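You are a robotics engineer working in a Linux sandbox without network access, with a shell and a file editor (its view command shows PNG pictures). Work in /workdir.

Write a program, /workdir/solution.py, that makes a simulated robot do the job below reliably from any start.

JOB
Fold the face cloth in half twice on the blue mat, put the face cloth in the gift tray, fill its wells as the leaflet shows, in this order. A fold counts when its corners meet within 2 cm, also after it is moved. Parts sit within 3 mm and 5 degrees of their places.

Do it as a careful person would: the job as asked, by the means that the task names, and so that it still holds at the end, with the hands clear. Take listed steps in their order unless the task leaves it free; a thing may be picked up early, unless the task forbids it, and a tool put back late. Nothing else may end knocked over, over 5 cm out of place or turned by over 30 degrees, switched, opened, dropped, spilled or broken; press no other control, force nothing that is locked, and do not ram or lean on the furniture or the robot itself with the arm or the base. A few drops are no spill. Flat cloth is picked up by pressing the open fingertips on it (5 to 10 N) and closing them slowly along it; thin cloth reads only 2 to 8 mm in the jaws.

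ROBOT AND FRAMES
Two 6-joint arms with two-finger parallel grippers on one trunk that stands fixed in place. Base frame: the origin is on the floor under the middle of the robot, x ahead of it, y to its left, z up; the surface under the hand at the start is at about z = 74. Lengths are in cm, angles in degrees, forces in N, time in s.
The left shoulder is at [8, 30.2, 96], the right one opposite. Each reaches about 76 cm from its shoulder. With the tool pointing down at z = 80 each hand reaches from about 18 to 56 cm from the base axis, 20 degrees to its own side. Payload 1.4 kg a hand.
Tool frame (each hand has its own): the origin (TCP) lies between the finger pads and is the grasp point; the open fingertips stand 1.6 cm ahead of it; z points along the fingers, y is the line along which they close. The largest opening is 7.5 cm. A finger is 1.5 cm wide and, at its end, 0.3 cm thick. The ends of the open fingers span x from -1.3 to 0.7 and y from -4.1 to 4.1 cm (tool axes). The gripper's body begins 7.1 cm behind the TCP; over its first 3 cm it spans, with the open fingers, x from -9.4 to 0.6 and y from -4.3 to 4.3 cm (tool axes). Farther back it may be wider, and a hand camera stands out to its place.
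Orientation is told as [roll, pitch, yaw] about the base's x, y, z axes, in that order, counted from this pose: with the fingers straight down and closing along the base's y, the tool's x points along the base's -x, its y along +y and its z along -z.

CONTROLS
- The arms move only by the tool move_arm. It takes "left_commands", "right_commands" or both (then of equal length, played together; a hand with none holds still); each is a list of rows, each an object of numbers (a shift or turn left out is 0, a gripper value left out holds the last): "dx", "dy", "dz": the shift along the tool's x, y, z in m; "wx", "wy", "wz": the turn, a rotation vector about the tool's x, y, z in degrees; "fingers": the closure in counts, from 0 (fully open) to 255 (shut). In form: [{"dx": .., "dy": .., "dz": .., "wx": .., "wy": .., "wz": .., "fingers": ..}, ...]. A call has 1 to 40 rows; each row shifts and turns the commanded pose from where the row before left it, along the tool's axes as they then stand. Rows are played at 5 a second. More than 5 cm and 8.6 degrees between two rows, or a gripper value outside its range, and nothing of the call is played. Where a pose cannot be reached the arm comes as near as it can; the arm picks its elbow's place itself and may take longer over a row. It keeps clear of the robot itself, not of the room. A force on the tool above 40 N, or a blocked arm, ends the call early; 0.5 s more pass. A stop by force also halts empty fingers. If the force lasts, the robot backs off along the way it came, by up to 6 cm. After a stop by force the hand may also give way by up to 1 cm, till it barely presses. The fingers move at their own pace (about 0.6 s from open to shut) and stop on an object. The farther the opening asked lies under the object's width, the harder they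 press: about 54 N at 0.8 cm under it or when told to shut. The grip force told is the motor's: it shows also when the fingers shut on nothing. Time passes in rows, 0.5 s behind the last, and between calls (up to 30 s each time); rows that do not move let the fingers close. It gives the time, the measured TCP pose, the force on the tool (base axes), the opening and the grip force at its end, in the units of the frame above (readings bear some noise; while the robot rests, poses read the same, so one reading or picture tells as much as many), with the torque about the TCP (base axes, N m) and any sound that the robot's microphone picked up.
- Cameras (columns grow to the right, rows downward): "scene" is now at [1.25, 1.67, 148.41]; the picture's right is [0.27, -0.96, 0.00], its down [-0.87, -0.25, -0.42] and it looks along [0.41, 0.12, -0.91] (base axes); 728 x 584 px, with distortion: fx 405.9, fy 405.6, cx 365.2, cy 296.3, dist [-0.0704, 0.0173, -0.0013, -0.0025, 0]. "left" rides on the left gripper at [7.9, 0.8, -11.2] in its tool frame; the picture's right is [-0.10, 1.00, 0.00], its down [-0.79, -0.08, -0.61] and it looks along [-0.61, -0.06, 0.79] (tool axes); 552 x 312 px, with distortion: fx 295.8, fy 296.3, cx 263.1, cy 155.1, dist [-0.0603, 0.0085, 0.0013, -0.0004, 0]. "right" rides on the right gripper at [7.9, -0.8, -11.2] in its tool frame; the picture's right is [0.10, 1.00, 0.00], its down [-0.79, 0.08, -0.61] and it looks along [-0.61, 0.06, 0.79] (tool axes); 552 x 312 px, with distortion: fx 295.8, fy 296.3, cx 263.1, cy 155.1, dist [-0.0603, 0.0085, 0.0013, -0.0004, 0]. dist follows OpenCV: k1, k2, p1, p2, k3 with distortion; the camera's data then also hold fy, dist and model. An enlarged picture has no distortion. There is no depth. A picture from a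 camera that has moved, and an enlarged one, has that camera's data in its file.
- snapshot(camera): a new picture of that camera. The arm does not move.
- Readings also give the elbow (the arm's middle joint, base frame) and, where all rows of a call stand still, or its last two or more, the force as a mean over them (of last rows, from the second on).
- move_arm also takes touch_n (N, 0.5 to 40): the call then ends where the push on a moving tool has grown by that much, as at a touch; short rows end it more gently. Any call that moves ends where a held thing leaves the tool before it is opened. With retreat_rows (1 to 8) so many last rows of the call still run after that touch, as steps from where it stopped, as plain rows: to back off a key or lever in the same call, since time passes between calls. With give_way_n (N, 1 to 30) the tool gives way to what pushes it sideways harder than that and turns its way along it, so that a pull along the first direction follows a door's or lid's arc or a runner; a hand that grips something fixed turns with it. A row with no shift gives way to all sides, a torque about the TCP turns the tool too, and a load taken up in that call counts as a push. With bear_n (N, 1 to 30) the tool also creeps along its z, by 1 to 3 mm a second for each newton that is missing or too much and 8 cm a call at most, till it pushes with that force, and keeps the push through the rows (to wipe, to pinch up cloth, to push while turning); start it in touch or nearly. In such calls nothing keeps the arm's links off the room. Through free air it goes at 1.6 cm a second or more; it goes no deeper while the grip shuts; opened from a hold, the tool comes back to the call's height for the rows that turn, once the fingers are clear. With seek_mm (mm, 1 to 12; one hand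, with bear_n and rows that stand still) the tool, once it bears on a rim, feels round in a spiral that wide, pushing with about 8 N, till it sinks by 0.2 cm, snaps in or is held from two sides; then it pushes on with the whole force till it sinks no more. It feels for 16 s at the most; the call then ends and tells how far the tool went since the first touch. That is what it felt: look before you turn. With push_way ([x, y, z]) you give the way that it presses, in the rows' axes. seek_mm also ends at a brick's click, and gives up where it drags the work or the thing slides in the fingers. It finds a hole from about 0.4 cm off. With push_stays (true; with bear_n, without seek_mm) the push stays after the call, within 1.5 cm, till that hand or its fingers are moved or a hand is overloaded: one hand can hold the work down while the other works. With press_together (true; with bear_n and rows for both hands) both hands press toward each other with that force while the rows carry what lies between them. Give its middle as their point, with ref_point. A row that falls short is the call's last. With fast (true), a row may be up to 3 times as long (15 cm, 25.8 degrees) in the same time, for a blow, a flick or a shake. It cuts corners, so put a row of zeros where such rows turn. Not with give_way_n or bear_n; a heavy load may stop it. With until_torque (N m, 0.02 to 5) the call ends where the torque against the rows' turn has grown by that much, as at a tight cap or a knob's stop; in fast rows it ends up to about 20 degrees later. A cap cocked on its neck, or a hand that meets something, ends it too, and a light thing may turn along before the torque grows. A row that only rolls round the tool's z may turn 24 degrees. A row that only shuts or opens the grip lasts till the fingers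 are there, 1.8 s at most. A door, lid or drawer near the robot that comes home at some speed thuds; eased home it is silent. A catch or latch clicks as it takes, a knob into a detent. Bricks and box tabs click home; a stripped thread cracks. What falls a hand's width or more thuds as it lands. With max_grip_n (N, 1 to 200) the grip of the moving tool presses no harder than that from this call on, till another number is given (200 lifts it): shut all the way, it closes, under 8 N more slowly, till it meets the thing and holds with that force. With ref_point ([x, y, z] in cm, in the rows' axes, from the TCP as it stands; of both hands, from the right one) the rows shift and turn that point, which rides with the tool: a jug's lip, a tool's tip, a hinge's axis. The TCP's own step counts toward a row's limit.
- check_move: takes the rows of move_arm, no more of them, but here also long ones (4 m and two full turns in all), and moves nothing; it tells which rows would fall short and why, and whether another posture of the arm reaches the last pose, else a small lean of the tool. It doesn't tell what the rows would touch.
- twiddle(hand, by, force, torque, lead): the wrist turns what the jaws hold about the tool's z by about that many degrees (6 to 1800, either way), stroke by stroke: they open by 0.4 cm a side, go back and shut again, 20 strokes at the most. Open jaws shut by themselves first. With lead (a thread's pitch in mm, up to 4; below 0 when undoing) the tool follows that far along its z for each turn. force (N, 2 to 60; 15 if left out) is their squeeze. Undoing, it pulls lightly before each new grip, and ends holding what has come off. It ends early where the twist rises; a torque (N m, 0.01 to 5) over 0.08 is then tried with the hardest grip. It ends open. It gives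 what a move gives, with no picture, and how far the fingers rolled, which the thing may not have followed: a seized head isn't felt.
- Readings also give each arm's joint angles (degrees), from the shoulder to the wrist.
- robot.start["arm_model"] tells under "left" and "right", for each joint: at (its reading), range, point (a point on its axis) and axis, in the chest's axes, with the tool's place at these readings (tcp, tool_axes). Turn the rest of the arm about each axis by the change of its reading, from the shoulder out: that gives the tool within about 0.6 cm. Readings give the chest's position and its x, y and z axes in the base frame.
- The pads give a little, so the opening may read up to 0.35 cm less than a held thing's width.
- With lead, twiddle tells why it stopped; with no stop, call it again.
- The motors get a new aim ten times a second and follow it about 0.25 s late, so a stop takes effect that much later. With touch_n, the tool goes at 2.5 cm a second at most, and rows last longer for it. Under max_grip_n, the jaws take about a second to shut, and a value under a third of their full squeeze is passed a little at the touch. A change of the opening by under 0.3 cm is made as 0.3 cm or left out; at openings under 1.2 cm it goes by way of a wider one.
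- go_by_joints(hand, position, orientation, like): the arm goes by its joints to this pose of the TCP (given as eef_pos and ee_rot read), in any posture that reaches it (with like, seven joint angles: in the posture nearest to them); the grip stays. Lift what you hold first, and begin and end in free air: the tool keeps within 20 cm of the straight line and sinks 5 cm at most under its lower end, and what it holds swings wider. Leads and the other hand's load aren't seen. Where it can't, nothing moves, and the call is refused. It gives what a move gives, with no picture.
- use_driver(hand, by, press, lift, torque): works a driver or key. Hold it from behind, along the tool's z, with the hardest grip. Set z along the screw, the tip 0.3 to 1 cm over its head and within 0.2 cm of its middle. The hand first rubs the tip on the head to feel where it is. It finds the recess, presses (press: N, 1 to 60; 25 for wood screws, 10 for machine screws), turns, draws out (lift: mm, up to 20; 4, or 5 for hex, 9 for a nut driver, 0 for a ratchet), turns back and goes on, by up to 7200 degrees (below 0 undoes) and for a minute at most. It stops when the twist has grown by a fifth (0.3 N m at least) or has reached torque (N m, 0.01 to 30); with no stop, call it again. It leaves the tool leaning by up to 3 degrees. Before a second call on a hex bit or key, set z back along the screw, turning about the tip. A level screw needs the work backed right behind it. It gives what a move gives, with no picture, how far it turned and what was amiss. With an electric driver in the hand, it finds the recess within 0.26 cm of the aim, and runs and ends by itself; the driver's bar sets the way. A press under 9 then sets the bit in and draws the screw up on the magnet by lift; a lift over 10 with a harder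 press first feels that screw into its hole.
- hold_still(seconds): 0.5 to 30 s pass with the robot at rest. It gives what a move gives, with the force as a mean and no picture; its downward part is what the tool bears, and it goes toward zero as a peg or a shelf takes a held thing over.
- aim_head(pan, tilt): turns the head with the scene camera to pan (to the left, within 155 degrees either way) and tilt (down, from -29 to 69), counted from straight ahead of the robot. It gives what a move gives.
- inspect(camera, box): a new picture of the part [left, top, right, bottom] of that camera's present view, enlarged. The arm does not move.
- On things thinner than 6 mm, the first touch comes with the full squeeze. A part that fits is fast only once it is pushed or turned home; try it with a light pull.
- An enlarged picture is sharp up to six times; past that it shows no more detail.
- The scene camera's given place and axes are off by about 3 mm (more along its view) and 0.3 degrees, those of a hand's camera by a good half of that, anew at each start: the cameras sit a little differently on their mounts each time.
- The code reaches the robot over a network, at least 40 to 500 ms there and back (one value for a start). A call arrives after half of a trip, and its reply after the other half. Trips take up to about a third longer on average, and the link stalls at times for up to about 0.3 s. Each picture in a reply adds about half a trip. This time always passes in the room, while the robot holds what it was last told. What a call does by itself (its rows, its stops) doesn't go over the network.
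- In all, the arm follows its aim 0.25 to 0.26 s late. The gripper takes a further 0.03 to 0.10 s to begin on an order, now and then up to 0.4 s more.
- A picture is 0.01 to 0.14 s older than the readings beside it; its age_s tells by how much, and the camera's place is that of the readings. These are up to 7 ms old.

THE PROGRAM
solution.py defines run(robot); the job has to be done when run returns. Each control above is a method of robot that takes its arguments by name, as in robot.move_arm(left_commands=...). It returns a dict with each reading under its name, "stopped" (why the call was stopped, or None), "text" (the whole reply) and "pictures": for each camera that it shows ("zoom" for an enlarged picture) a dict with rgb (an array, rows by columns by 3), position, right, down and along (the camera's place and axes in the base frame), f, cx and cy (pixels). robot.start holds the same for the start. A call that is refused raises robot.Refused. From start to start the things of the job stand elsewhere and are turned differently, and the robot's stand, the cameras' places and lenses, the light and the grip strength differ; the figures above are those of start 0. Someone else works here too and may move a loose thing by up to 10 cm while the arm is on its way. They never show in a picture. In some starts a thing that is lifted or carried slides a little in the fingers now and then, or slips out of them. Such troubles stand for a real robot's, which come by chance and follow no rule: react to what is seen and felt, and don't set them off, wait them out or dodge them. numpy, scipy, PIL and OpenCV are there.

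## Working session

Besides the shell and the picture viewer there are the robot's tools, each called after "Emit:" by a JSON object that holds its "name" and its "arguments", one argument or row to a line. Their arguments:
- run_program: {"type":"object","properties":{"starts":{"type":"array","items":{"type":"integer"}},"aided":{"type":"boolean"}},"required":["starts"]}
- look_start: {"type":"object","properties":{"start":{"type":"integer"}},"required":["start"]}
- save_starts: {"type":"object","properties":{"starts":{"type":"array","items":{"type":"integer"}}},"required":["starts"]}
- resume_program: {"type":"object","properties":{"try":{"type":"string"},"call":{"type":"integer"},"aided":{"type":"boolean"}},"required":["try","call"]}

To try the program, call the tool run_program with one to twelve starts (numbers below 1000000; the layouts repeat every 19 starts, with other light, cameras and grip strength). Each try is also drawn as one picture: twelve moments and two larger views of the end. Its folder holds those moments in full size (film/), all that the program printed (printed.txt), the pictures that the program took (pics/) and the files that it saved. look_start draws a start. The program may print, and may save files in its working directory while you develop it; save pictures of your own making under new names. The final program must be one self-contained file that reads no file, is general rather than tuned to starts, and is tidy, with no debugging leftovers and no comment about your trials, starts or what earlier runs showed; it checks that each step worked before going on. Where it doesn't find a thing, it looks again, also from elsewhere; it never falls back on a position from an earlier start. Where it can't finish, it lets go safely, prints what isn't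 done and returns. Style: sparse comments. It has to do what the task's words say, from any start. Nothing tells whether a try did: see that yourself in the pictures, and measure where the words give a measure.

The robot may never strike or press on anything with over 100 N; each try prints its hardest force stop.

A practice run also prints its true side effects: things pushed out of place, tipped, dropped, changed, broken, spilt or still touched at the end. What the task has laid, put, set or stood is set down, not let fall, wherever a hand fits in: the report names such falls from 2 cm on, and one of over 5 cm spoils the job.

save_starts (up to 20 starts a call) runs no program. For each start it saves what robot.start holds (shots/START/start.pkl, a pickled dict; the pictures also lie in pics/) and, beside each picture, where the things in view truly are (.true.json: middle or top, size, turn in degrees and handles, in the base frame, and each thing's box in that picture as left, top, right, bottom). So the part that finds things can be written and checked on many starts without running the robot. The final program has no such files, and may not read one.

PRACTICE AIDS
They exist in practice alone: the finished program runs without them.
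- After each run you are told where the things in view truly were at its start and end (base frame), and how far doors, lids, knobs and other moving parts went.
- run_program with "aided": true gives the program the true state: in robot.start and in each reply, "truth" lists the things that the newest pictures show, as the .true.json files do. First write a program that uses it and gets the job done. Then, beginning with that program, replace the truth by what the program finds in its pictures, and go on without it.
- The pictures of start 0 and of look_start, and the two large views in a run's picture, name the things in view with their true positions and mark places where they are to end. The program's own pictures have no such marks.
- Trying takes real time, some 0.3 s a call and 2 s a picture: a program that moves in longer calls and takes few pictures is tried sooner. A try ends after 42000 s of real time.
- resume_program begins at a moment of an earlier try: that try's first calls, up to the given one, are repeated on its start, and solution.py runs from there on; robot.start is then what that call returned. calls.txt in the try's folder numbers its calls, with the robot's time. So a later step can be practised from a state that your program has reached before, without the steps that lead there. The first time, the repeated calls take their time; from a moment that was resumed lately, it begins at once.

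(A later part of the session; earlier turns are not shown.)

```bash
cd /workdir; cat src/j_cloth.py
```

```text
class Hold:
    """A hand at a point of the cloth's edge, or at many. A stage is: run in from that point, height, tip, opening."""

    def __init__(self, hand, flip, lean, edge, inward, floor=MAT_Z):
        self.hand, self.flip, self.lean = hand, flip, lean
        self.edge, self.inward = at(edge, floor), inward

    def moved(self, edge, inward, floor=MAT_Z):
        return Hold(self.hand, self.flip, self.lean, edge, inward, floor)

    def pose(self, stage):
        R = tipped(self.inward + 90 * self.flip, self.lean, self.inward, stage[2])
        p = self.edge + way(self.inward) * stage[0] + UP * stage[1] - R @ FINGERTIP
        return p, np.broadcast_to(R, p.shape + (3,))

    def path(self, stages):
        return [self.pose(stage) for stage in stages]

    def ease(self, room, stages):
        ease = np.full(self.edge.shape[:-1] or 1, 1.8)
        for stage in stages:
            p, R = self.pose(stage)
            left = ease > 0
            if left.any():
                ease[left] = np.minimum(ease[left], room.ease(self.hand, p.reshape(-1, 3)[left], R.reshape(-1, 3, 3)[left], stage[3]))
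        return ease


class Pinch:
    """The inner finger stands on the cloth at this depth, and the outer one slides in from beside the edge."""

    def __init__(self, depth, tip, press=0, least=0.0, held=0.0):
        self.depth, self.tip, self.press, self.least, self.held = depth, tip, press, least, held
        self.height = 0.5 + held / 2
        self.opening = min((depth + 0.9) / way(tip)[0], 7.5)
        self.stages = [self.stage(self.opening), self.stage(0.4, 4)]

    def stage(self, opening, lift=0):
        half = way(self.tip) * opening / 2
        return self.depth - half[0], 0.1 + abs(half[1]) + lift, self.tip, opening


class Folder:
    """Spreads the cloth, folds it twice and puts it in the tray."""
    CORNER, STACK, UNPINCH = Pinch(3.2, 0, 7, 0.15), Pinch(6.6, 10, 9, 0.5, 1.3), Pinch(6.6, -20)
    # Pinches for the two-layered end, with the outer finger ever lower, and the openings that tell of both layers.
    ENDS = [(Pinch(4.3, tip, 9, 0.58), wanted) for tip, wanted in ((4, (0.55, 1.2)), (7, (0.55, 1.2)), (9, (0.55, 7.5)), (7, (0.0, 7.5)))]
    INSET, END_FROM_EDGE, STACK_FROM_END = 2.0, (4.3, 4.35), 4.2
    STRIPE, SPRING_BACK, END_RUN = 11.25, 1.0, {1: 0.15, -1: -0.3}
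    # The second fold draws the outer layer in, so the first lays the inner one a little aside and slack.
    ASIDE, SLACK, END_AIM = 1.2, 0.4, (-0.3, 0.78)
    HANG = [(2, 16.5, 25, 0.4)] + [(-4, 27.9, 25, 0.4)] * 4
    LAY = [(-3, 25.4, 25, 0.4), (3.5, 21.4, 25, 0.4), (15.5, 9.4, 25, 0.4)]
    BACK = [(12, 9.5, 25, 0.4), (7, 5.8, 25, 0.4), (2.8, 2.6, 25, 0.4)]
    DROP = [(2.4, 1.8, 25, 3.0), (-0.3, 5.2, 17, 3.0), (-1.3, 8.6, 0, 3.0)]
    END_UP = [(7, 4.3, 0, 0.8)]
    END_OVER = [(-13.5, 8.5, -10, 0.8), (-7.1, 6.5, -25, 0.8)]
    END_DOWN = [(-3.9, 4, -25, 0.8), (-4.25, 4, -25, 0.8)]
    END_DROP = [(-3.85, 3, -25, 4.3), (-2.5, 3.5, 0, 4.3), (0.6, 4.1, 20, 4.3), (3.6, 4.6, 20, 4.3), (3.9, 8.5, 10, 4.3)]
    STACK_UP = [(8.5, 4.5, 25, 1.2), (11.3, 9, 25, 1.2), (12, 15.2, 25, 1.2)]
    STACK_DOWN = [(14, 14.7, 25, 1.2), (14, 9.2, 25, 1.2), (11, 6.5, 25, 1.2), (8.6, 4.5, 25, 1.2)]
    STACK_DROP = [(6.8, 2.6, 12, 1.2), UNPINCH.stage(1.2, 2.6), UNPINCH.stage(5.4, 1.9), UNPINCH.stage(5.4, 8)]

    def __init__(self, worker):
        self.worker, self.room = worker, worker.room
        self.ahead, self.side, self.seen, self.weave = 0.0, 1, None, None
        self.done, self.tried = 0, []
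        self.ways = list(product(worker.hands, (1, -1), (0, 15, 30, -15)))

    def mask(self, view, area, in_tray=False):
        w = self.worker
        hidden = cover(view, [w.board.box()] + [w.tray.box()] * (not in_tray) + [f.solid() for f in w.found.values()], 2)
        shown = cover(view, [at(area, MAT_Z)]) & cover(view, [at(w.mat_area, MAT_Z)]) & ~(hidden | w.robot_in(view))
        return cloth_mask(view, w.mat, shown, in_tray)

    def outline(self, round_about=None, levels=(CLOTH_TOP,), in_tray=False):
        """The cloth's outline, from an enlarged picture of that area or of where it is found."""
        w = self.worker
        if round_about is None:
            view = w.snap()
            self.seen = self.mask(view, rectangle(((w.back - w.mat_front) / 2, 55), ((w.back + w.mat_front) / 2, 15)))
            round_about = outline_of(view, self.seen)
            if not len(round_about):
                raise Mishap('the cloth is not to be seen')
        low, high = round_about[:, :2].min(0) - 3, round_about[:, :2].max(0) + 3
        low[0] = max(low[0], w.mat_front + 0.3)
        area = rectangle((high - low) / 2, (high + low) / 2)
        view = w.zoom(w.view, at(area, MAT_Z + 1))
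        return outline_of(view, self.mask(view, area, in_tray), levels)

    def quad(self, layers, length):
        """The corners of the folded cloth, if it lies square with about that length."""
        quad = quad_of(self.outline(levels=CLOTH_TOP + np.array([0, 0.8 * (layers - 1)])), self.ahead)
        if quad is None or abs(dist(quad, np.roll(quad, -1, 0)) - [CLOTH_SIDE / 2, length] * 2).max() > 2.6:
            raise Mishap('the folded cloth does not lie square')
        self.ahead = heading(quad[2] - quad[1]) - 90
        return quad

    def unmoved(self):
        """Whether what shows of the cloth's rim is where it was seen."""
        w, view = self.worker, self.worker.snap()
        cloth, mat = cloth_and_mat(view, w.mat)
        clear = w.robot_in(view) == 0
        inside = clear & ndi.binary_erosion(self.seen, iterations=3)
        return (mat > np.maximum(cloth, 0.4))[inside].sum() < 30 + 0.03 * inside.sum()

    def edge_seen(self, hand, ends, out, height):
        """How far out from these two points the hand's camera sees the cloth's edge, or None."""
        view = self.worker.snap(hand)
        shown = self.worker.fingers_in(view, hand) == 0
        cloth = warm_share(view, shown & (cover(view, [np.vstack([ends - 3.2 * out, ends + 4.2 * out])]) > 0))
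        return edge_offsets(view, cloth * shown, (1 - cloth) * shown, ends[:, :2], out, MAT_Z + height, 3.2)

    def sighted(self, hold, height):
        """The hold, moved onto the cloth's edge as the hand's own camera sees it."""
        out = -way(hold.inward)
        offsets = self.edge_seen(hold.hand, hold.edge + np.cross(UP, out) * [[-1.8], [1.8]], out, height)
        if offsets is None:
            return hold
        if abs(offsets.mean()) > 2.2:
            raise Mishap('the edge of the cloth is not where it was')
        return hold.moved(hold.edge + out * offsets.mean(), hold.inward)

    def slide(self, hold, stages, openings, shift=0.0, **options):
        """Moves the hand in step with its fingers, which are quicker by a row."""
        poses = hold.path(stages[1:] + stages[-1:] * 2)
        self.worker.move({hold.hand: [(p + shift, R, opening) for (p, R), opening in zip(poses, np.r_[openings, openings[-1]])]}, **options)

    def pinch(self, hold, pinch):
        w, hand = self.worker, hold.hand
        above, R = hold.pose(pinch.stage(pinch.opening))
        w.go(hand, above + UP * 1.3)
        w.settle([hand])
        push = dict(bear_n=pinch.press, push_way=(R.T @ -UP).tolist())
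        w.stay(hand, 7, may_stop=True, **dict(push, bear_n=3.0))
        w.stay(hand, 7, may_stop=True, **push)
        miss, openings = hand.p - above, np.linspace(pinch.opening, 0, 9)
        self.slide(hold, [pinch.stage(a) for a in openings.clip(pinch.held)], openings, miss, may_stop=True, max_grip_n=200, **push)
        if hand.opening > pinch.held + 1.4 or hand.grip < 5:
            w.jaws([hand], 0)
        caught = hand.opening
        w.go(hand, hand.p + UP * 1.5)
        return caught > pinch.least and hand.opening > 0.15

    def put_back(self, hold, pinch):
        openings, lift = np.linspace(0.8, pinch.opening, 6), 0.5 if hold.hand.opening > 0.15 else 4
        self.worker.move({hold.hand: hold.path([pinch.stage(0.8, lift)])})
        self.slide(hold, [pinch.stage(a, lift) for a in openings], openings, may_stop=True)
        self.worker.move({hold.hand: hold.path([pinch.stage(pinch.opening, 4)])}, step=2)

    def grasp(self, holds, pinch, tries=1, wanted=(0.0, 7.5)):
        """Pinches the cloth, and puts it back if the fingers do not hold the wanted thickness."""
        w = self.worker
        for hold in holds:
            w.jaws([hold.hand], pinch.opening)
            w.travel(hold.hand, *hold.pose(pinch.stage(pinch.opening, 4)))
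        if not self.unmoved():
            raise Mishap('the cloth was moved')
        if w.tray_moved():
            raise Mishap('the tray was moved')
        for hold in holds:
            for _ in range(tries):
                hold = self.sighted(hold, pinch.height)
                if self.pinch(hold, pinch) and wanted[0] < hold.hand.opening < wanted[1]:
                    break
                self.put_back(hold, pinch)
            else:
                raise Mishap('the %s fingers did not catch the cloth well' % hold.hand.name)

    def carry(self, holds, stages, step=1.5):
        self.worker.move({hold.hand: hold.path(stages) for hold in holds}, step=step)
        if any(hold.hand.opening < 0.15 for hold in holds):
            raise Mishap('the cloth slipped from the fingers')

    def hanging(self, hands):
        """A solid round the cloth that hangs from these hands."""
        spread = 5 if len(hands) > 1 else 8
        below = [hand.p + grid((-spread, spread), (-spread, spread), (0, MAT_Z - hand.p[2])) for hand in hands]
        return [np.vstack(below)]

    def let_go(self, holds, stages):
        w, hands = self.worker, [hold.hand for hold in holds]
        self.carry(holds, stages[:1])
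        w.jaws(hands, stages[0][3])
        self.carry(holds, stages[1:], 2)
        w.park(*hands)

    def corner_hold(self, hand, flip, lean, corner, yaw, side):
        """A hand on the edge that leaves the corner with that heading; side is 1 at the edge's left end."""
        return Hold(hand, flip, lean, corner + way(yaw)[..., :2] * self.INSET, yaw - 90 * side)

    def corner_holds(self, ends):
        """For the right and the left hand, the ways to hold its end of an edge."""
        return [[self.corner_hold(hand, hand.side, lean, *end, hand.side) for lean in leans]
                for hand, end, leans in zip(self.worker.hands[::-1], ends, ((20, 30, 10, 38), (10, 20, 0, 30)))]

    def apart(self, *holds):
        """The gap between the two hands as they pinch."""
        one, other = (Room.BALLS[:, :3] @ R.T + p for p, R in (hold.pose(self.CORNER.stage(0.4)) for hold in holds))
        return (dist(one[:, None], other) - Room.BALLS[:, 3:] - Room.BALLS[:, 3]).min()

    def plan_corners(self, pairs):
        """Holds for both hands on one of these pairs of corners, or None."""
        for right, left in pairs:
            ways = self.corner_holds([(right.p, right.ahead), (left.p, left.behind)])
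            ways = [[(hold.ease(self.room, self.CORNER.stages)[0], i, hold) for i, hold in enumerate(some)] for some in ways]
            fit, holds = max(((min(one, other, self.apart(a, b) - 1.5, 1.0) - (i + j) / 50, [a, b])
                              for (one, i, a), (other, j, b) in product(*ways)), key=lambda option: option[0])
            if fit > 0.45:
                return holds

    def gaps(self, rims):
        return np.minimum(self.room.gap(rims, far=5.0), rims[..., 0].min(-1) - self.worker.mat_front + 1)

    def drags(self, outline, held, other, side):
        """Ways to drag one corner till its edge is taut: how well both hands then get at that edge, the hold, and where it ends."""
        goals = held.p + grid(np.arange(-20, 21, 2), np.arange(-20, 21, 2))
        goals = goals[dist(goals, other.p) > (25 if other.flaw < 2.2 else 32)]
        if held.flaw > 3.5 or not len(goals):
            return
        trails = goals + unit(other.p - goals) * np.minimum(dist(goals, other.p), 26.5)[:, None]
        rim, yaws = outline[::8], heading(trails - goals)
        share = (dist(rim, other.p) / (dist(rim, other.p) + dist(rim, held.p)))[:, None]
        swept = rim + share * (goals - held.p)[:, None] + (1 - share) * (trails - other.p)[:, None]
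        value = np.minimum(self.gaps(at(swept, MAT_Z)), 3.5) / 2 - dist(goals, held.p) / 15 - held.flaw / 5
        ways = self.corner_holds([(goals, yaws), (trails, yaws + 180)][::-side])
        value += np.min([np.max([hold.ease(self.room, self.CORNER.stages) for hold in some], 0) for some in ways], 0).clip(-3, 1.3)
        some, yaw = np.argsort(-value)[:25], held.behind if side > 0 else held.ahead
        for how in self.ways:
            hold, there = self.corner_hold(*how, held.p, yaw, side), self.corner_hold(*how, goals[some], yaws[some], side)
            ease = np.minimum(hold.ease(self.room, self.CORNER.stages), there.ease(self.room, self.DROP)).clip(max=1.0)
            total = value[some] + ease + 5 * (ease > 0.3) - abs(hold.lean) / 100 - abs(wrap(yaws[some] - yaw)) / 150
            best = total.argmax()
            if ease[best] > 0:
                yield total[best], hold, hold.moved(there.edge[best], there.inward[best])

    def plan_drag(self, outline, pairs):
        """Where no two corners show on one edge, a corner's edge is drawn out of the heap."""
        edges = [(pair[k], pair[1 - k], 2 * k - 1) for pair in pairs[:1] for k in (0, 1)]
        edges = edges or [(corner, Corner(outline, round((corner.run - side * CLOTH_SIDE) / 0.2)), side)
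                          for corner in corners_of(outline)[:3] for side in (1, -1)]
        drags = [drag for edge in edges for drag in self.drags(outline, *edge)]
        if not drags:
            raise Mishap('no corner of the cloth is in reach')
        return max(drags, key=lambda drag: drag[0])[1:]

    def free_corners(self):
        """Holds on two corners of one edge; the cloth is dragged by one corner until there are such."""
        for _ in range(4):
            outline = self.outline()
            pairs = corner_pairs(outline)
            holds = self.plan_corners(pairs)
            if holds:
                return holds
            hold, there = self.plan_drag(outline, pairs)
            self.grasp([hold], self.CORNER, 2)
            self.carry([there], self.BACK[-1:])
            self.let_go([there], self.DROP)
        raise Mishap('two corners of the cloth could not be got at')

    def edge_hold(self, hand, lean, origin, ahead, slack=0.0):
        """A hand at its end of the edge that has its middle at origin; the more it leans, the lower its corner hangs."""
        place = origin + way(ahead + 90)[..., :2] * hand.side * ((CLOTH_SIDE - slack) / 2 - self.INSET)
        return Hold(hand, -hand.side, lean, place, ahead, MAT_Z + lean / 30)

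    def tray_holds(self, hold, middle):
        """The four ways to lay the cloth in the tray; middle is from the held edge to its middle, along and across."""
        tray = self.worker.tray
        inward = tray.pose[2] + 90 * np.arange(4)
        return hold.moved(tray.world(Tray.COMPARTMENT) - turn(UP, inward) @ at(middle, 0), inward, MAT_Z + Tray.FLOOR)

    def plan_spread(self, holds):
        """Where to lay the cloth out so that all later steps are in reach: its near edge's middle, heading, leans, and the end to fold over."""
        w, room = self.worker, self.room
        x = grid(np.arange(max(27, w.mat_front + 4.5), 39, 1.5), np.arange(-2, 38, 0.75), np.arange(-18, 19, 6))
        rim = along(rectangle((8.5, CLOTH_SIDE / 2), (8.5, 0)), 1.5)[0]
        gaps = self.gaps(at(x[:, None, :2], MAT_Z) + at(rim, 0) @ turn(UP, x[:, 2]).swapaxes(1, 2))
        x, gaps = (a[gaps > min(1.5, gaps.max() - 0.5)] for a in (x, gaps))
        leans, stages = (10, 20, 30), [self.HANG[-1], self.LAY[-1]] + self.DROP
        first = np.array([[self.edge_hold(hold.hand, lean, x[:, :2], x[:, 2]).ease(room, stages) - abs(lean - hold.lean) / 40
                           for lean in leans] for hold in holds])
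        keep = np.argsort(-first.max(1).min(0) - np.minimum(gaps, 3.5) / 2)[:300]
        x, gaps, first, scores = x[keep], gaps[keep], first[..., keep], []
        for side in (1, -1):
            def end(side, run):
                return x[:, :2] + (way(x[:, 2]) * run + way(x[:, 2] + 90) * side * CLOTH_SIDE / 2)[:, :2], x[:, 2] - 90 * side
            second = [self.second_ease(Hold(*how, *end(side, 4.5)), end(-side, 4.5)[0]) for how in self.ways]
            near = x[:, :2] - way(x[:, 2] + 90)[:, :2] * side * (CLOTH_SIDE / 2 - self.STACK_FROM_END)
            third = [self.stack_ease(Hold(*how, near, x[:, 2]), (7.2 + self.SPRING_BACK, side * (7 - self.STACK_FROM_END))).max(0) for how in self.ways]
            ease = np.array([*first.max(1), np.max(second, 0), np.max(third, 0)])
            scores.append(ease.min(0) + 0.1 * ease.sum(0) + np.minimum(gaps, 3.5) / 2 - abs(x[:, 2]) / 60 - x[:, 0] / 60 + 0.15 * side)
        other, best = np.unravel_index(np.argmax(scores), np.shape(scores))
        return x[best, :2], x[best, 2], [leans[e[:, best].argmax()] for e in first], 1 - 2 * other

    def fold_once(self):
        """Hangs the cloth by two corners, lays over half of it down, and brings those corners back onto the other two."""
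        w, holds = self.worker, self.free_corners()
        origin, ahead, leans, self.side = self.plan_spread(holds)
        hands = [hold.hand for hold in holds]

        def edge(slack=0.0):
            return [self.edge_hold(hand, lean, origin, ahead, slack) for hand, lean in zip(hands, leans)]
        self.grasp(holds, self.CORNER, 3)
        self.carry(holds, [self.CORNER.stage(0.4, 6.5)], 2.5)
        w.settle(hands, 0.3, 1)
        self.carry(edge(), self.HANG, 2.5)
        if w.tray_moved(self.hanging(hands)):
            origin, ahead, leans, self.side = self.plan_spread(holds)
            self.carry(edge(), self.HANG[1:], 2.5)
        for again in range(3):
            if again:
                self.carry(edge(), self.LAY[1::-1] + self.HANG[1:], 2.5)
            self.carry(edge(), self.LAY)
            corners = self.laid_corners(origin, ahead)
            if corners is not None:
                break
        else:
            raise Mishap('the cloth did not lie out flat')
        self.ahead, shifts = heading(corners[1] - corners[0]) - 90, np.zeros(2)
        self.weave = Weave(w.look, corners[::self.side][1], self.inwards(-self.side))
        for enough in (0.5, 0.6, np.inf):
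            origin = corners.mean(0) + (way(self.ahead) * shifts.mean() - way(self.ahead + 90) * self.side * self.ASIDE)[:2]
            ahead = self.ahead + np.degrees((shifts[0] - shifts[1]) / CLOTH_SIDE)
            self.carry(edge(self.SLACK), self.BACK)
            w.settle(hands, 0.2, 2)
            leads = self.corner_leads(corners)
            if leads is None or abs(leads).max() < enough:
                break
            self.carry(edge(self.SLACK), self.BACK[1::-1])
            shifts = (shifts - 0.8 * leads).clip(-1.3, 1.3)
        self.let_go(edge(self.SLACK), self.DROP)

    def laid_corners(self, origin, ahead):
        """The right and the left corner that lie on the mat; None unless a straight edge runs between them."""
        outline = self.outline(origin + rectangle((5, 15), (2, 0)) @ turn(UP, ahead)[:2, :2].T)
        found = [corner for corner in corners_of(outline) if corner.flaw < 3]
        ends = [origin + way(ahead + 90 * side)[:2] * CLOTH_SIDE / 2 for side in (-1, 1)]
        corners = np.array([min((corner.p for corner in found), key=lambda p: dist(p, end), default=origin) for end in ends])
        if dist(corners, ends).max() < 6 and abs(dist(*corners) - CLOTH_SIDE) < 1.3:
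            run, off = ((outline - corners.mean(0)) @ turn(UP, heading(corners[1] - corners[0]))[:2, :2]).T
            if np.ptp(off[(abs(run) < 12.5) & (off > -4)]) < 0.85:
                return corners

    def corner_leads(self, corners):
        """How far the two held corners would come to lie ahead of these, told by the stripe on the top layer."""
        w, out = self.worker, way(self.ahead)
        view = w.zoom(w.view, [at(corners, MAT_Z) + out * run for run in (-3, 17)])
        shares = colour_shares(view, w.mat)
        return edge_offsets(view, shares['cream'] + shares['white'], shares['purple'], corners + out[:2] * self.STRIPE, out, MAT_Z + 2)

    def second_ease(self, hold, goal):
        ease = np.minimum(hold.ease(self.room, self.ENDS[0][0].stages), hold.moved(goal, hold.inward).ease(self.room, self.END_OVER + self.END_DROP))
        return ease.clip(max=1.3) - (hold.lean / 30) ** 2 - 0.3 * (hold.lean < 0)

    def choose(self, edge, inward, score):
        """The best hold at this point of an edge; one that has failed before counts for less."""
        how = max(self.ways, key=lambda how: score(Hold(*how, edge, inward)) - 0.15 * self.tried.count(how))
        self.tried.append(how)
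        return Hold(*how, edge, inward)

    def onto_end(self, hold, corner):
        """The hold, moved onto the end that lies at this corner as the hand's own camera sees it."""
        out = way(hold.inward)
        offsets = self.edge_seen(hold.hand, at(corner, MAT_Z) + way(self.ahead) * [[0.5], [11]], out, 1.2)
        run = (at(corner, MAT_Z) - hold.edge) @ out + (-0.3 if offsets is None else offsets[0])
        bunched = 1.5 * max(0, hold.hand.opening - 0.72)
        return hold.moved(hold.edge + out * (run + self.END_RUN[self.side] + bunched), hold.inward)

    def inwards(self, side):
        """The cloth's axes from its right (1) or left (-1) near corner."""
        return np.array([way(self.ahead), way(self.ahead + 90 * side)])[:, :2]

    def lay_end(self, hold, corner):
        """Lowers the held end, and does so anew with a shift while the cloth's pattern shows that it would miss this corner."""
        w, axes, shift, stages = self.worker, self.inwards(self.side), np.zeros(2), self.END_DOWN
        for enough in (0.17, 0.22, 0.3, np.inf):
            there = hold.moved(hold.edge[:2] + shift @ axes, hold.inward)
            self.carry([there], stages)
            w.settle([hold.hand], 0.15, 2)
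            offset = self.weave.offset(w.look, corner, axes, MAT_Z + 2.8)
            if offset is None:
                break
            change = ((self.END_AIM - offset) * [0.4, 1] - shift * [0.45, 0]) @ [[1, 0.45], [0, 1]]
            if abs(change).max() < enough:
                break
            shift, stages = (shift + change).clip(-1.5, 1.5), self.END_OVER[::-1] + self.END_OVER[1:] + self.END_DOWN
        return there

    def fold_twice(self):
        """Brings one end over onto the other."""
        quad = self.quad(2, CLOTH_SIDE)
        near, far = quad[[0, 3]][::-self.side], quad[[1, 2]][::-self.side]
        start, goal = near + unit(far - near) * np.c_[list(self.END_FROM_EDGE)]
        hold = self.choose(start, self.ahead - 90 * self.side, lambda hold: self.second_ease(hold, goal)[0] + 0.1 * hold.flip * self.side)
        pinch, wanted = self.ENDS[min(len(self.tried), len(self.ENDS)) - 1]
        self.grasp([hold], pinch, wanted=wanted)
        self.carry([hold], self.END_UP)
        over = hold.moved(goal, hold.inward)
        self.carry([over], self.END_OVER)
        self.let_go([self.lay_end(self.onto_end(over, near[1]), near[1])], self.END_DROP)

    def stack_ease(self, hold, middle):
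        there = self.tray_holds(hold, middle).ease(self.room, self.STACK_DOWN[:2] + self.STACK_DROP)
        return np.minimum(hold.ease(self.room, self.STACK.stages + self.STACK_UP[-1:]), there[:, None]) - abs(hold.lean) / 60

    def near_edge(self, quad):
        """Where the folded cloth is held, the heading in from there, and the way from there to its middle."""
        open_end, spine = quad[[0, 3][::self.side]]
        edge, inward = open_end + unit(spine - open_end) * self.STACK_FROM_END, heading(quad[0] - quad[3]) + 90
        return edge, inward, turn(UP, -inward)[:2, :2] @ (quad.mean(0) - edge) + [self.SPRING_BACK, 0]

    def unpinch(self, hold):
        """Lets go while the inner finger pins the layers, so that they do not slide."""
        w, openings = self.worker, np.linspace(1.2, 5.4, 6)
        self.carry([hold], self.STACK_DROP[:2])
        w.settle([hold.hand], 0.2, 1)
        self.carry([hold], [self.UNPINCH.stage(1.2, 1.9)])
        self.slide(hold, [self.UNPINCH.stage(a, 1.9) for a in openings], openings)
        self.carry([hold], self.STACK_DROP[-1:])

    def to_tray(self):
        """Lifts the folded cloth by its near edge and drags it down into the tray."""
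        w, (edge, inward, middle) = self.worker, self.near_edge(self.quad(4, CLOTH_SIDE / 2))

        def scores(hold):
            turns = wrap(self.tray_holds(hold, middle).inward - inward)
            return np.minimum(self.stack_ease(hold, middle)[:, 0], 1.2 - abs(hold.lean) / 60) - abs(turns) / 600
        hold = self.choose(edge, inward, lambda hold: scores(hold).max())
        hand = hold.hand
        self.grasp([hold], self.STACK)
        self.carry([hold], self.STACK_UP)
        w.settle([hand], 0.3, 1)
        for _ in range(4):
            there, best = self.tray_holds(hold, middle), scores(hold).argmax()
            over = hold.moved(there.edge[best], there.inward[best], there.edge[best, 2])
            above = over.pose(self.STACK_DOWN[0])
            w.move({hand: list(zip(*hand.kin.arc(hand.aim, above, 4))) + [above] * 3}, step=2.5)
            if not w.tray_moved(self.hanging([hand])):
                self.carry([over], self.STACK_DOWN[1:])
                if not w.tray_moved(self.hanging([hand])):
                    break
                self.carry([over], self.STACK_UP)
        with suppress(Mishap):
            self.unpinch(over)
        self.back_off()

    def check_in_tray(self):
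        w = self.worker
        area = w.tray.world(at(rectangle((9.5, 9.5), Tray.COMPARTMENT[:2]), 0))
        outline = self.outline(area, CLOTH_TOP + Tray.FLOOR + np.array([0, 2.4]), True)
        if len(outline) < 150 or outside_by(area[:, :2], outline).max() > 1.5:
            raise Mishap('the cloth does not lie in the tray')
        w.cloth_packed = True

    def back_off(self):
        """Lays down what the hands hold of the cloth, and takes them away."""
        w = self.worker
        for hand in w.hands:
            hand.resync()
        holding = [hand for hand in w.hands if hand.width == 0 and hand.opening > 0.15]
        if holding:
            drops = [max(0, hand.p[2] - MAT_Z - 7) for hand in holding]
            w.move({hand: [(hand.p + drop * (way(self.ahead) / 2 - UP), hand.R)] for hand, drop in zip(holding, drops)}, 1.5, may_stop=True)
        away = [hand for hand in w.hands if not w.parked(hand)]
        if away:
            w.jaws(away, 4.0, may_stop=True)
            w.move({hand: [(at(hand.p, max(hand.p[2], MAT_Z + 12)), hand.R)] for hand in away}, 2, may_stop=True)
        for hand in away:
            w.park(hand)

    def step(self):
        self.worker.survey()
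        (self.fold_once, self.fold_twice, self.to_tray, self.check_in_tray)[self.done]()
        self.done, self.tried = self.done + 1, []

    def fold_and_pack(self):
        persist(self.step, self.back_off, lambda: self.done == 4, 11)
```

```bash
cd /workdir; cat src/c_motion.py src/i_worker.py src/z_run.py
```

```text
class Mishap(Exception):
    """A step did not work."""


def persist(step, back_off, done, most):
    """Repeats a step until the work is done, and backs off after each mishap."""
    mishap = None
    for _ in range(most):
        try:
            if mishap:
                print('Trying again, as %s.' % mishap)
                back_off()
            mishap = None
            step()
        except Mishap as raised:
            mishap = raised
        if done():
            return
    raise mishap or Mishap('the tries ran out')


class Hand:
    """One arm. Its joints read with constant errors, which are learnt from its camera's pictures of the tray."""
    # Joint offsets, turn and shift of the arm's base, turn and shift of the camera's mount.
    FAULT_SPREAD = np.array([0.6, 0.6, 0.7, 2.5, 2.5, 3.0] + [0.3] * 3 + [0.5] * 3 + [0.2] * 6)
    PLAY = np.array([0.25] * 3 + [0.1] * 3)

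    def __init__(self, name, start):
        self.name, self.side = name, 1 if name == 'left' else -1
        self.kin = Kinematics(start['arm_model'][name], np.array(start['chest position'], float))
        self.fault, self.looks, self.load = np.zeros(18), [], None
        self.read(start)
        self.resync()
        self.width = self.opening

    def forget(self):
        self.fault, self.looks = np.zeros(18), []
        self.p, self.R = self.reading
        self.resync()

    def read(self, reply):
        self.reading = np.array(reply[self.name + '_eef_pos'], float), from_rpy(reply[self.name + '_ee_rot'])
        self.opening, self.grip = float(reply[self.name + '_opening']), float(reply[self.name + '_gripper_force'])
        self.p, self.R = self.true(*self.reading, self.fault)

    def resync(self):
        self.order, self.aim = self.reading, (self.p, self.R)

    def true(self, p, R, fault):
        """Where the tool truly is when it is read at this pose."""
        _, points, axes = self.kin.chain(p, R)
        spins = [axis * offset for axis, offset in zip(axes, fault)]
        for point, spin in zip(points[::-1] + [at((40, 0), MAT_Z)], spins[::-1] + [fault[6:9]]):
            Q = from_rotvec(spin)
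            p, R = point + apply(Q, p - point), Q @ R
        return p + fault[9:12], R

    def told(self, p, R, rounds=4):
        """The pose to ask for, to get the tool truly to this one."""
        q, Q = p, R
        for _ in range(rounds):
            a, A = self.true(q, Q, self.fault)
            q, Q = q + p - a, R @ A.swapaxes(-1, -2) @ Q
        return q, Q

    def margin(self, p, R):
        return self.kin.margin(*self.told(p, R, 1))

    def camera(self, mount, reading, fault):
        p, R = self.true(*reading, fault)
        return p + R @ (mount[0] + fault[15:]), R @ from_rotvec(fault[12:15]) @ mount[1]

    def learn(self, view, covariance):
        """Takes in a picture whose camera has been put in its true place."""
        def misses(fault):
            found = [fault / self.FAULT_SPREAD]
            for view, weight in self.looks:
                p, R = self.camera(view.mount, view.reading, fault)
                found.append(weight @ np.r_[to_rotvec(R @ view.R.T), p - view.pos])
            return np.concatenate(found)
        self.looks.append((view, np.linalg.cholesky(np.linalg.inv(covariance + np.diag(self.PLAY ** 2))).T))
        self.fault = least_squares(misses, self.fault, loss='soft_l1', f_scale=2, diff_step=1e-4, max_nfev=8).x
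        self.p, self.R = self.true(*self.reading, self.fault)
        self.aim = self.true(*self.order, self.fault)

    def rows_to(self, order, count, width):
        (start, axes), rows = self.order, []
        whole = to_rotvec(axes.T @ order[1])
        for share in np.arange(1, count + 1) / count:
            p, R = self.order
            q, Q = self.kin.within_reach(start + (order[0] - start) * share, axes @ from_rotvec(whole * share))
            shift, spin = R.T @ (q - p), to_rotvec(R.T @ Q)
            shift, spin = (v * min(1, most / (np.linalg.norm(v) + 1e-9)) for v, most in ((shift, 4.95), (spin, 8.5)))
            rows.append(dict(zip(('dx', 'dy', 'dz', 'wx', 'wy', 'wz'), np.r_[(shift / 100).round(5), spin.round(2)].tolist())))
            if width != self.width:
                rows[-1]['fingers'] = counts(self.width + (width - self.width) * share)
            self.order = p + R @ shift, R @ from_rotvec(spin)
        self.width = width
        return rows


def counts(width):
    return int(round(255 * (1 - np.clip(width, 0, 7.5) / 7.5)))


class Body:
    """The robot's calls, in true poses."""

    def __init__(self, robot):
        self.robot = robot
        self.hands = self.left, self.right = Hand('left', robot.start), Hand('right', robot.start)

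    def note(self, reply):
        for hand in self.hands:
            if hand.name + '_eef_pos' in reply:
                hand.read(reply)
        return reply

    def play(self, rows, may_stop=False, **options):
        for first in range(0, max(map(len, rows.values())), 40):
            commands = {hand.name + '_commands': some[first:first + 40] for hand, some in rows.items()}
            try:
                reply = self.note(self.robot.move_arm(**commands, **options))
            except self.robot.Refused as refusal:
                reply = {'stopped': 'a move was refused: %s' % refusal}
            stop = reply['stopped'] or next((key for key in reply if 'out of reach' in key), None)
            if stop or 'bear_n' in options:
                for hand in rows:
                    hand.resync()
            if stop and not may_stop:
                raise Mishap(stop)
            if stop:
                return stop

    def move(self, paths, step=4.3, spin=7.5, **options):
        """Straight lines through {hand: [(place, axes), ...]}, the hands in step; a third entry is the opening."""
        rows = {hand: [] for hand in paths}
        for goals in zip(*paths.values()):
            orders = [hand.told(np.asarray(goal[0], float), goal[1]) for hand, goal in zip(paths, goals)]
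            count = max(max(dist(p, hand.order[0]) / step, np.linalg.norm(to_rotvec(hand.order[1].T @ R)) / spin)
                        for hand, (p, R) in zip(paths, orders))
            for hand, goal, order in zip(paths, goals, orders):
                rows[hand] += hand.rows_to(order, max(1, int(np.ceil(count))), goal[2] if len(goal) > 2 else hand.width)
                hand.aim = np.asarray(goal[0], float), goal[1]
        return self.play(rows, **options)

    def go(self, hand, p, R=None, **options):
        return self.move({hand: [(p, hand.aim[1] if R is None else R)]}, **options)

    def stay(self, hand, count, **options):
        return self.play({hand: [{'dx': 0.0}] * count}, **options)

    def hold_still(self, seconds):
        self.note(self.robot.hold_still(seconds=seconds))

    def jaws(self, hands, width, **options):
        for hand in hands:
            hand.width = width
        return self.play({hand: [{'fingers': counts(width)}] for hand in hands}, **options)

    def settle(self, hands, within=0.12, rounds=3):
        """Makes up for what the soft joints leave the tools short of their aims."""
        aims = {hand: [hand.aim] for hand in hands}
        for _ in range(rounds):
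            if all(dist(hand.p, hand.aim[0]) < within for hand in hands):
                break
            for hand in hands:
                hand.resync()
            self.move(aims)

    def snap(self, hand=None):
        camera = hand.name if hand else 'scene'
        view = View(self.note(self.robot.snapshot(camera=camera))['pictures'][camera])
        if hand:
            p, R = view.reading = hand.reading
            view.mount = R.T @ (view.pos - p), R.T @ view.R
            view.pos, view.R = hand.camera(view.mount, view.reading, hand.fault)
        return view

    def zoom(self, view, points, pad=6):
        px = view.project(np.reshape(points, (-1, 3)))
        lo = np.clip(px.min(0) - pad, 0, [view.w - 20, view.h - 20])
        hi = np.clip(px.max(0) + pad, lo + 19, [view.w - 1, view.h - 1])
        box = [int(lo[0]), int(lo[1]), int(hi[0]), int(hi[1])]
        return View(self.note(self.robot.inspect(camera='scene', box=box))['pictures']['zoom'])


class Worker(Body):
    """The robot at the table: what it has seen there, and its ways between the things."""
    PARKED = {'left': (116, 33, 99, 0, 0, 0), 'right': (-35, 24, 98, 0, 0, 0)}
    GAZES = ((24, 58), (50, 62), (-8, 62))

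    def __init__(self, robot):
        super().__init__(robot)
        self.room = Room()
        self.gaze = self.view = self.mat = self.mat_front = self.mat_area = self.back = None
        self.tray = self.board = self.ground = None
        self.goods, self.found, self.packed, self.cloth_packed = make_goods(), {}, [], False
        self.doubts, self.trail = [], 52

    def raised(self, hand, pose, z):
        """That pose, lifted to at least z and drawn in as far as the arm needs for it."""
        polar = hand.kin.polar(*pose)
        if polar[2] >= z:
            return pose
        x = grid(np.arange(0, 12, 1.5), np.arange(0, 31, 10))
        x = x[np.argsort(x[:, 0] + x[:, 1] / 5)]
        polar[2] = z
        p, R = hand.kin.pose(polar - x[:, :1] * [0, 1, 0, 0, 0, 0] - x[:, 1:] * [0, 0, 0, 0, 0, 1])
        best = np.minimum(hand.margin(p, R), 2.5).argmax()
        return p[best], R[best]

    def route(self, hand, p, R):
        """The way up, and the way round and down to this pose, as low as it can be."""
        hand.resync()
        load, enough, bulges = (None, 1.5, (0,)) if hand.load is None else (hand.load.points, 1.1, (0, 5, -5, 10, -10, 15, -15))
        for z, bulge in product(np.arange(MAT_Z + 3, MAT_Z + 27, 1.5 if load is None else 0.8), bulges):
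            start, goal = self.raised(hand, hand.aim, z), self.raised(hand, (p, R), z)
            poses = hand.kin.arc(start, goal, 48, bulge)
            if bulge and hand.margin(*poses)[4:-4].min() < 3:
                continue
            gaps = self.room.clearance(hand, *poses, hand.opening, (), load)
            if gaps.min() > enough or gaps.min() > min(gaps[0], gaps[-1]) - 0.2 and z > MAT_Z + 12:
                break
        else:
            bulge = 0
        count = 1 + int(max(dist(start[0], goal[0]) / 6 + abs(bulge) / 2, np.linalg.norm(to_rotvec(start[1].T @ goal[1])) / 22,
                            abs(hand.kin.polar(*start)[3] - hand.kin.polar(*goal)[3]) / 22))
        onward = list(zip(*hand.kin.arc(start, goal, count, bulge))) + [(p, R)] * int(goal[0][2] > p[2] + 0.01)
        return [start] * (start is not hand.aim), onward

    def travel(self, hand, p, R):
        up, onward = self.route(hand, p, R)
        if up:
            self.move({hand: up})
            self.settle([hand], 0.4, 1)
        self.move({hand: onward}, step=4.3 if hand.load is None else 3.1)

    def parked(self, hand):
        return dist(hand.p, hand.kin.pose(self.PARKED[hand.name])[0]) < 3

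    def park(self, *hands):
        paths = {hand: sum(self.route(hand, *hand.kin.pose(self.PARKED[hand.name])), [])
                 for hand in hands or self.hands if not self.parked(hand)}
        if paths:
            length = max(map(len, paths.values()))
            self.move({hand: path + path[-1:] * (length - len(path)) for hand, path in paths.items()})

    def look(self, points):
        return self.zoom(self.view, points, 1)

    def turn_head(self, gaze):
        if gaze != self.gaze:
            self.robot.aim_head(pan=gaze[0], tilt=gaze[1])
            self.gaze, self.view = gaze, self.snap()

    def find_mat(self):
        self.turn_head(self.GAZES[0])
        self.mat = mat_colour(self.view, cover(self.view, [at(rectangle((18, 35), (42, 20)), MAT_Z)]))
        blue = colour_shares(self.view, self.mat)['mat']
        strip = grid(np.arange(20.5, 40, 0.25), np.arange(-5, 45, 1.0), [MAT_Z]).reshape(-1, 50, 3)
        rows = sample(blue, self.view.project(strip)).mean(1)
        self.mat_front = strip[np.argmax(rows > 0.6 * rows.max()), 0, 0]
        patches = ndi.label(ndi.binary_opening(blue > 0.5, iterations=2))[0]
        largest = patches == 1 + np.bincount(patches.ravel(), minlength=2)[1:].argmax()
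        self.mat_area = outline_round(self.view.on_level(np.argwhere(largest)[::7, ::-1], MAT_Z))

    def spot_wooden(self, kind, known, hiding=()):
        """The tray or the board, where it was known to be or elsewhere in view; None if it is not made out."""
        for thing, enough in [(copy.copy(known), 0.6)] * (known is not None) + [(None, 0.5)]:
            if thing is None:
                view = self.snap()
                thing = search_wooden(view, kind, self.robot_in(view) | cover(view, hiding), known)
            view = self.zoom(self.view, thing.box(), 10)
            hidden = self.robot_in(view) | cover(view, list(hiding) + (self.contents(thing) if kind is Tray else []))
            if fit_wooden(view, thing, (10, 6, 4, 3, 2), hidden) > enough:
                return thing

    def find_wooden(self, kind, known):
        for gaze in self.GAZES:
            self.turn_head(gaze)
            thing = self.spot_wooden(kind, known)
            if thing:
                break
        self.turn_head(self.GAZES[0])
        if not thing:
            raise Mishap('the %s is not to be seen' % kind.__name__.lower())
        return thing

    def find_tray(self):
        self.note_tray(self.find_wooden(Tray, self.tray))

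    def tray_moved(self, hiding=()):
        """Looks, as far as the arms and these solids let it be seen, whether the tray is still in its place."""
        tray = self.spot_wooden(Tray, self.tray, hiding)
        if tray and dist(tray.box(), self.tray.box()).max() > 0.7:
            self.hold_still(2)
            self.note_tray(self.spot_wooden(Tray, tray, hiding) or tray)
            return True
        return False

    def note_tray(self, tray):
        self.tray = tray
        self.room.put('tray', tray.solids())
        self.room.put('cloth', self.cloth_solid(tray))
        for good in self.packed:
            self.place(seated(good, tray))
        self.back = max(59.0, tray.box()[:, 0].max() + 2)
        self.room.put('leaflet', [at(rectangle((15, 45), (self.back + 15 + step / 3, 10)), MAT_Z + step + 6) for step in range(0, 25, 6)])

    def cloth_solid(self, tray):
        return [tray.world(grid((-14.7, 1.7), (-8.2, 8.2), (0.5, 4.0)))] * self.cloth_packed

    def contents(self, tray):
        return self.cloth_solid(tray) + [seated(good, tray).solid() for good in self.packed]

    def place(self, found):
        self.found[found.good.name] = found
        self.room.put(found.good.name, [found.solid()])

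    def lose(self, good, near):
        """Forgets where a good is; the search for it begins near there."""
        self.found.pop(good.name, None)
        self.room.put(good.name, [])
        self.trail = near[1]

    def doubt(self, found):
        self.doubts.append(found)
        self.lose(found.good, found.p)

    def others(self, good):
        return [found.solid() for found in self.found.values() if found.good is not good]

    def sight(self, view, near, hiding=(), floor=0.0):
        return Sight(view, self.mat, near, self.robot_in(view) | cover(view, hiding), floor)

    def follow_goods(self):
        """Fits the loose goods anew where they were, and forgets those that have gone."""
        known = [found for found in self.found.values() if found.good not in self.packed]
        if known:
            points = np.vstack([found.solid() for found in known])
            sight = self.sight(self.zoom(self.view, points, 12), points.mean(0))
        for before in known:
            found = refit(sight, before, self.ground, (0.3, 0.3, 3, 3, 3), (0.2, 0.15, 0.1, 0.08, 0.08))
            self.place(found)
            if found.score < max(0.7, 0.8 * before.score):
                self.lose(found.good, found.p)

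    def search(self, goods, area, hiding=()):
        """The likeliest poses of these goods in that part of the table."""
        view = self.zoom(self.view, [at(area, MAT_Z), at(area, MAT_Z + 6)])
        sight = self.sight(view, at(area.mean(0), MAT_Z), self.others(None) + list(hiding))
        return [found for found in (seek_good(sight, good, self.ground, area) for good in goods) if found]

    def seek_goods(self):
        """Searches the mat, part by part, and then the tray for the goods whose places are not known."""
        def lost():
            return [good for good in self.goods if good.name not in self.found]
        strips = [(self.trail, 0.0)] + [(y, 0.1) for y in (52, 14, -22) if abs(y - self.trail) > 8]
        parts = [(rectangle((23, 26), (37, y)), [self.tray.box()], odds) for y, odds in strips] + [(self.tray.box()[:4, :2], [], 0.2)]
        options = []
        for gaze, (area, hiding, odds) in product(self.GAZES, parts):
            if not lost():
                break
            self.turn_head(gaze)
            for found in self.search(lost(), area, hiding):
                doubts = sum(doubt.good is found.good and dist(doubt.p, found.p) < 2.5 for doubt in self.doubts)
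                options.append((found.score - odds - 0.12 * doubts, found))
            enough = 1.03 if hiding else 0.8 if gaze != self.GAZES[-1] else 0.62
            for worth, found in sorted(options, key=lambda option: -option[0]):
                if worth > enough and found.good in lost():
                    self.place(found)
        self.turn_head(self.GAZES[0])

    def close_look(self, found):
        """The good's pose from an enlarged picture, whichever way up it lies."""
        sight, good = self.sight(self.zoom(self.view, found.solid(), 12), found.p), found.good
        other = seek_good(sight, good, self.ground, circle(4, found.p[:2])) or found
        options = [found, other] + [other.flipped()] * (turns_left(other.R) == 1)
        fits = [refit(sight, one, self.ground, (0.2, 0.2, 3, 6, 6), FINE) for one in options]
        best, lead = max(fits, key=lambda fit: fit.score), 0.1 if turns_left(found.R) else 0.04
        best = best if best.score > fits[0].score + lead else fits[0]
        self.place(best.flipped() if sight.reads_upside_down(best) else best)
        return self.found[good.name]

    def survey(self):
        self.find_tray()
        self.board = self.find_wooden(Board, self.board)
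        self.room.put('board', [self.board.box()])
        self.ground = Ground(self.board, self.tray, self.cloth_packed)
        self.follow_goods()
        self.seek_goods()

    def fingers_in(self, view, hand):
        return cover(view, [solid @ hand.R.T + hand.p for solid in finger_solids(hand.opening)], 4)

    def robot_in(self, view):
        """A mask of the arms and their stand in a picture of the scene camera."""
        cube, solids = grid((-1, 1), (-1, 1), (-1, 1)), [STAND]
        for hand in self.hands:
            joints = hand.kin.chain(hand.p, hand.R)[1][1:5]
            solids += [np.vstack([a + 4.5 * cube, b + 4.5 * cube]) for a, b in zip(joints, joints[1:])]
            parts = finger_solids(hand.opening) + [CAMERA + 2 * cube, hand.kin.wrist + UP * 3 + 4.5 * cube]
            parts += [] if hand.load is None else [hand.load.points]
            solids += [part @ hand.R.T + hand.p for part in parts]
        return cover(view, solids, 2)

    def view_tray(self, hand):
        """Looks at the tray with the wrist turned three ways, and more if a look fails."""
        x = grid(np.arange(-180, 180, 15), np.arange(-10, 41, 10), (-20, 0, 20), (22, 26, 30, 34), (2, 8))
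        R = grip_axes(*x[:, :3].T)
        gaze = R @ unit([-0.55, 0, 0.84])
        p = self.tray.world(x[:, 4:] * [1, 0, 0]) - gaze * x[:, 3:4] - R @ CAMERA
        fit = np.nonzero((p[:, 2] > MAT_Z + 9) & (self.room.ease(hand, p, R, 7.5) > 1.9))[0]
        roll = hand.kin.chain(p[fit], R[fit])[0][:, 5]
        cost = x[fit, 3] / 8 + 3 * gaze[fit, 2] + abs(x[fit, 2]) / 60 - x[fit, 4] / 12
        for tried, wanted in enumerate((-70, 0, 70, 35, -35)):
            if len(hand.looks) >= 3 or tried - len(hand.looks) > 1 or not len(fit):
                break
            best = fit[np.argmin(cost + abs(roll - wanted) / 20)]
            self.travel(hand, p[best], R[best])
            view = self.snap(hand)
            placed = place_camera(view, self.tray, self.fingers_in(view, hand), (6.0, 2.0) if len(hand.looks) < 2 else (2.0, 0.7))
            if placed:
                hand.learn(view.shifted(placed[0]), placed[1])
        self.park(hand)

    def calibrate(self, hand):
        """Learns an arm's errors; looks taken while the tray was moved are thrown away."""
        for _ in range(3):
            before = self.tray.box()
            self.view_tray(hand)
            self.find_tray()
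            if dist(before, self.tray.box()).max() < 0.4 and len(hand.looks) > 1:
                return
            hand.forget()
        raise Mishap('the %s camera does not make out the tray' % hand.name)

    def get_ready(self):
        self.park()
        self.find_mat()
        self.survey()
        for hand in self.hands:
            self.calibrate(hand)


def run(robot):
    worker = Worker(robot)
    folder, packer = Folder(worker), Packer(worker)
    try:
        worker.get_ready()
        folder.fold_and_pack()
        packer.fill_wells()
        print('The cloth is folded and in the tray, and the wells are filled.')
    except (Mishap, robot.Refused) as mishap:
        left = ['first fold', 'second fold'][folder.done:] + ['cloth into the tray'] * (not worker.cloth_packed)
        left += ['%s into its well' % good.name for good in worker.goods if good not in worker.packed]
        print('Stopped, as %s. Not done: %s.' % (mishap, ', '.join(left)))
        for tidy in (packer.put_away, packer.back_off):
            with suppress(Mishap, robot.Refused):
                tidy()
```

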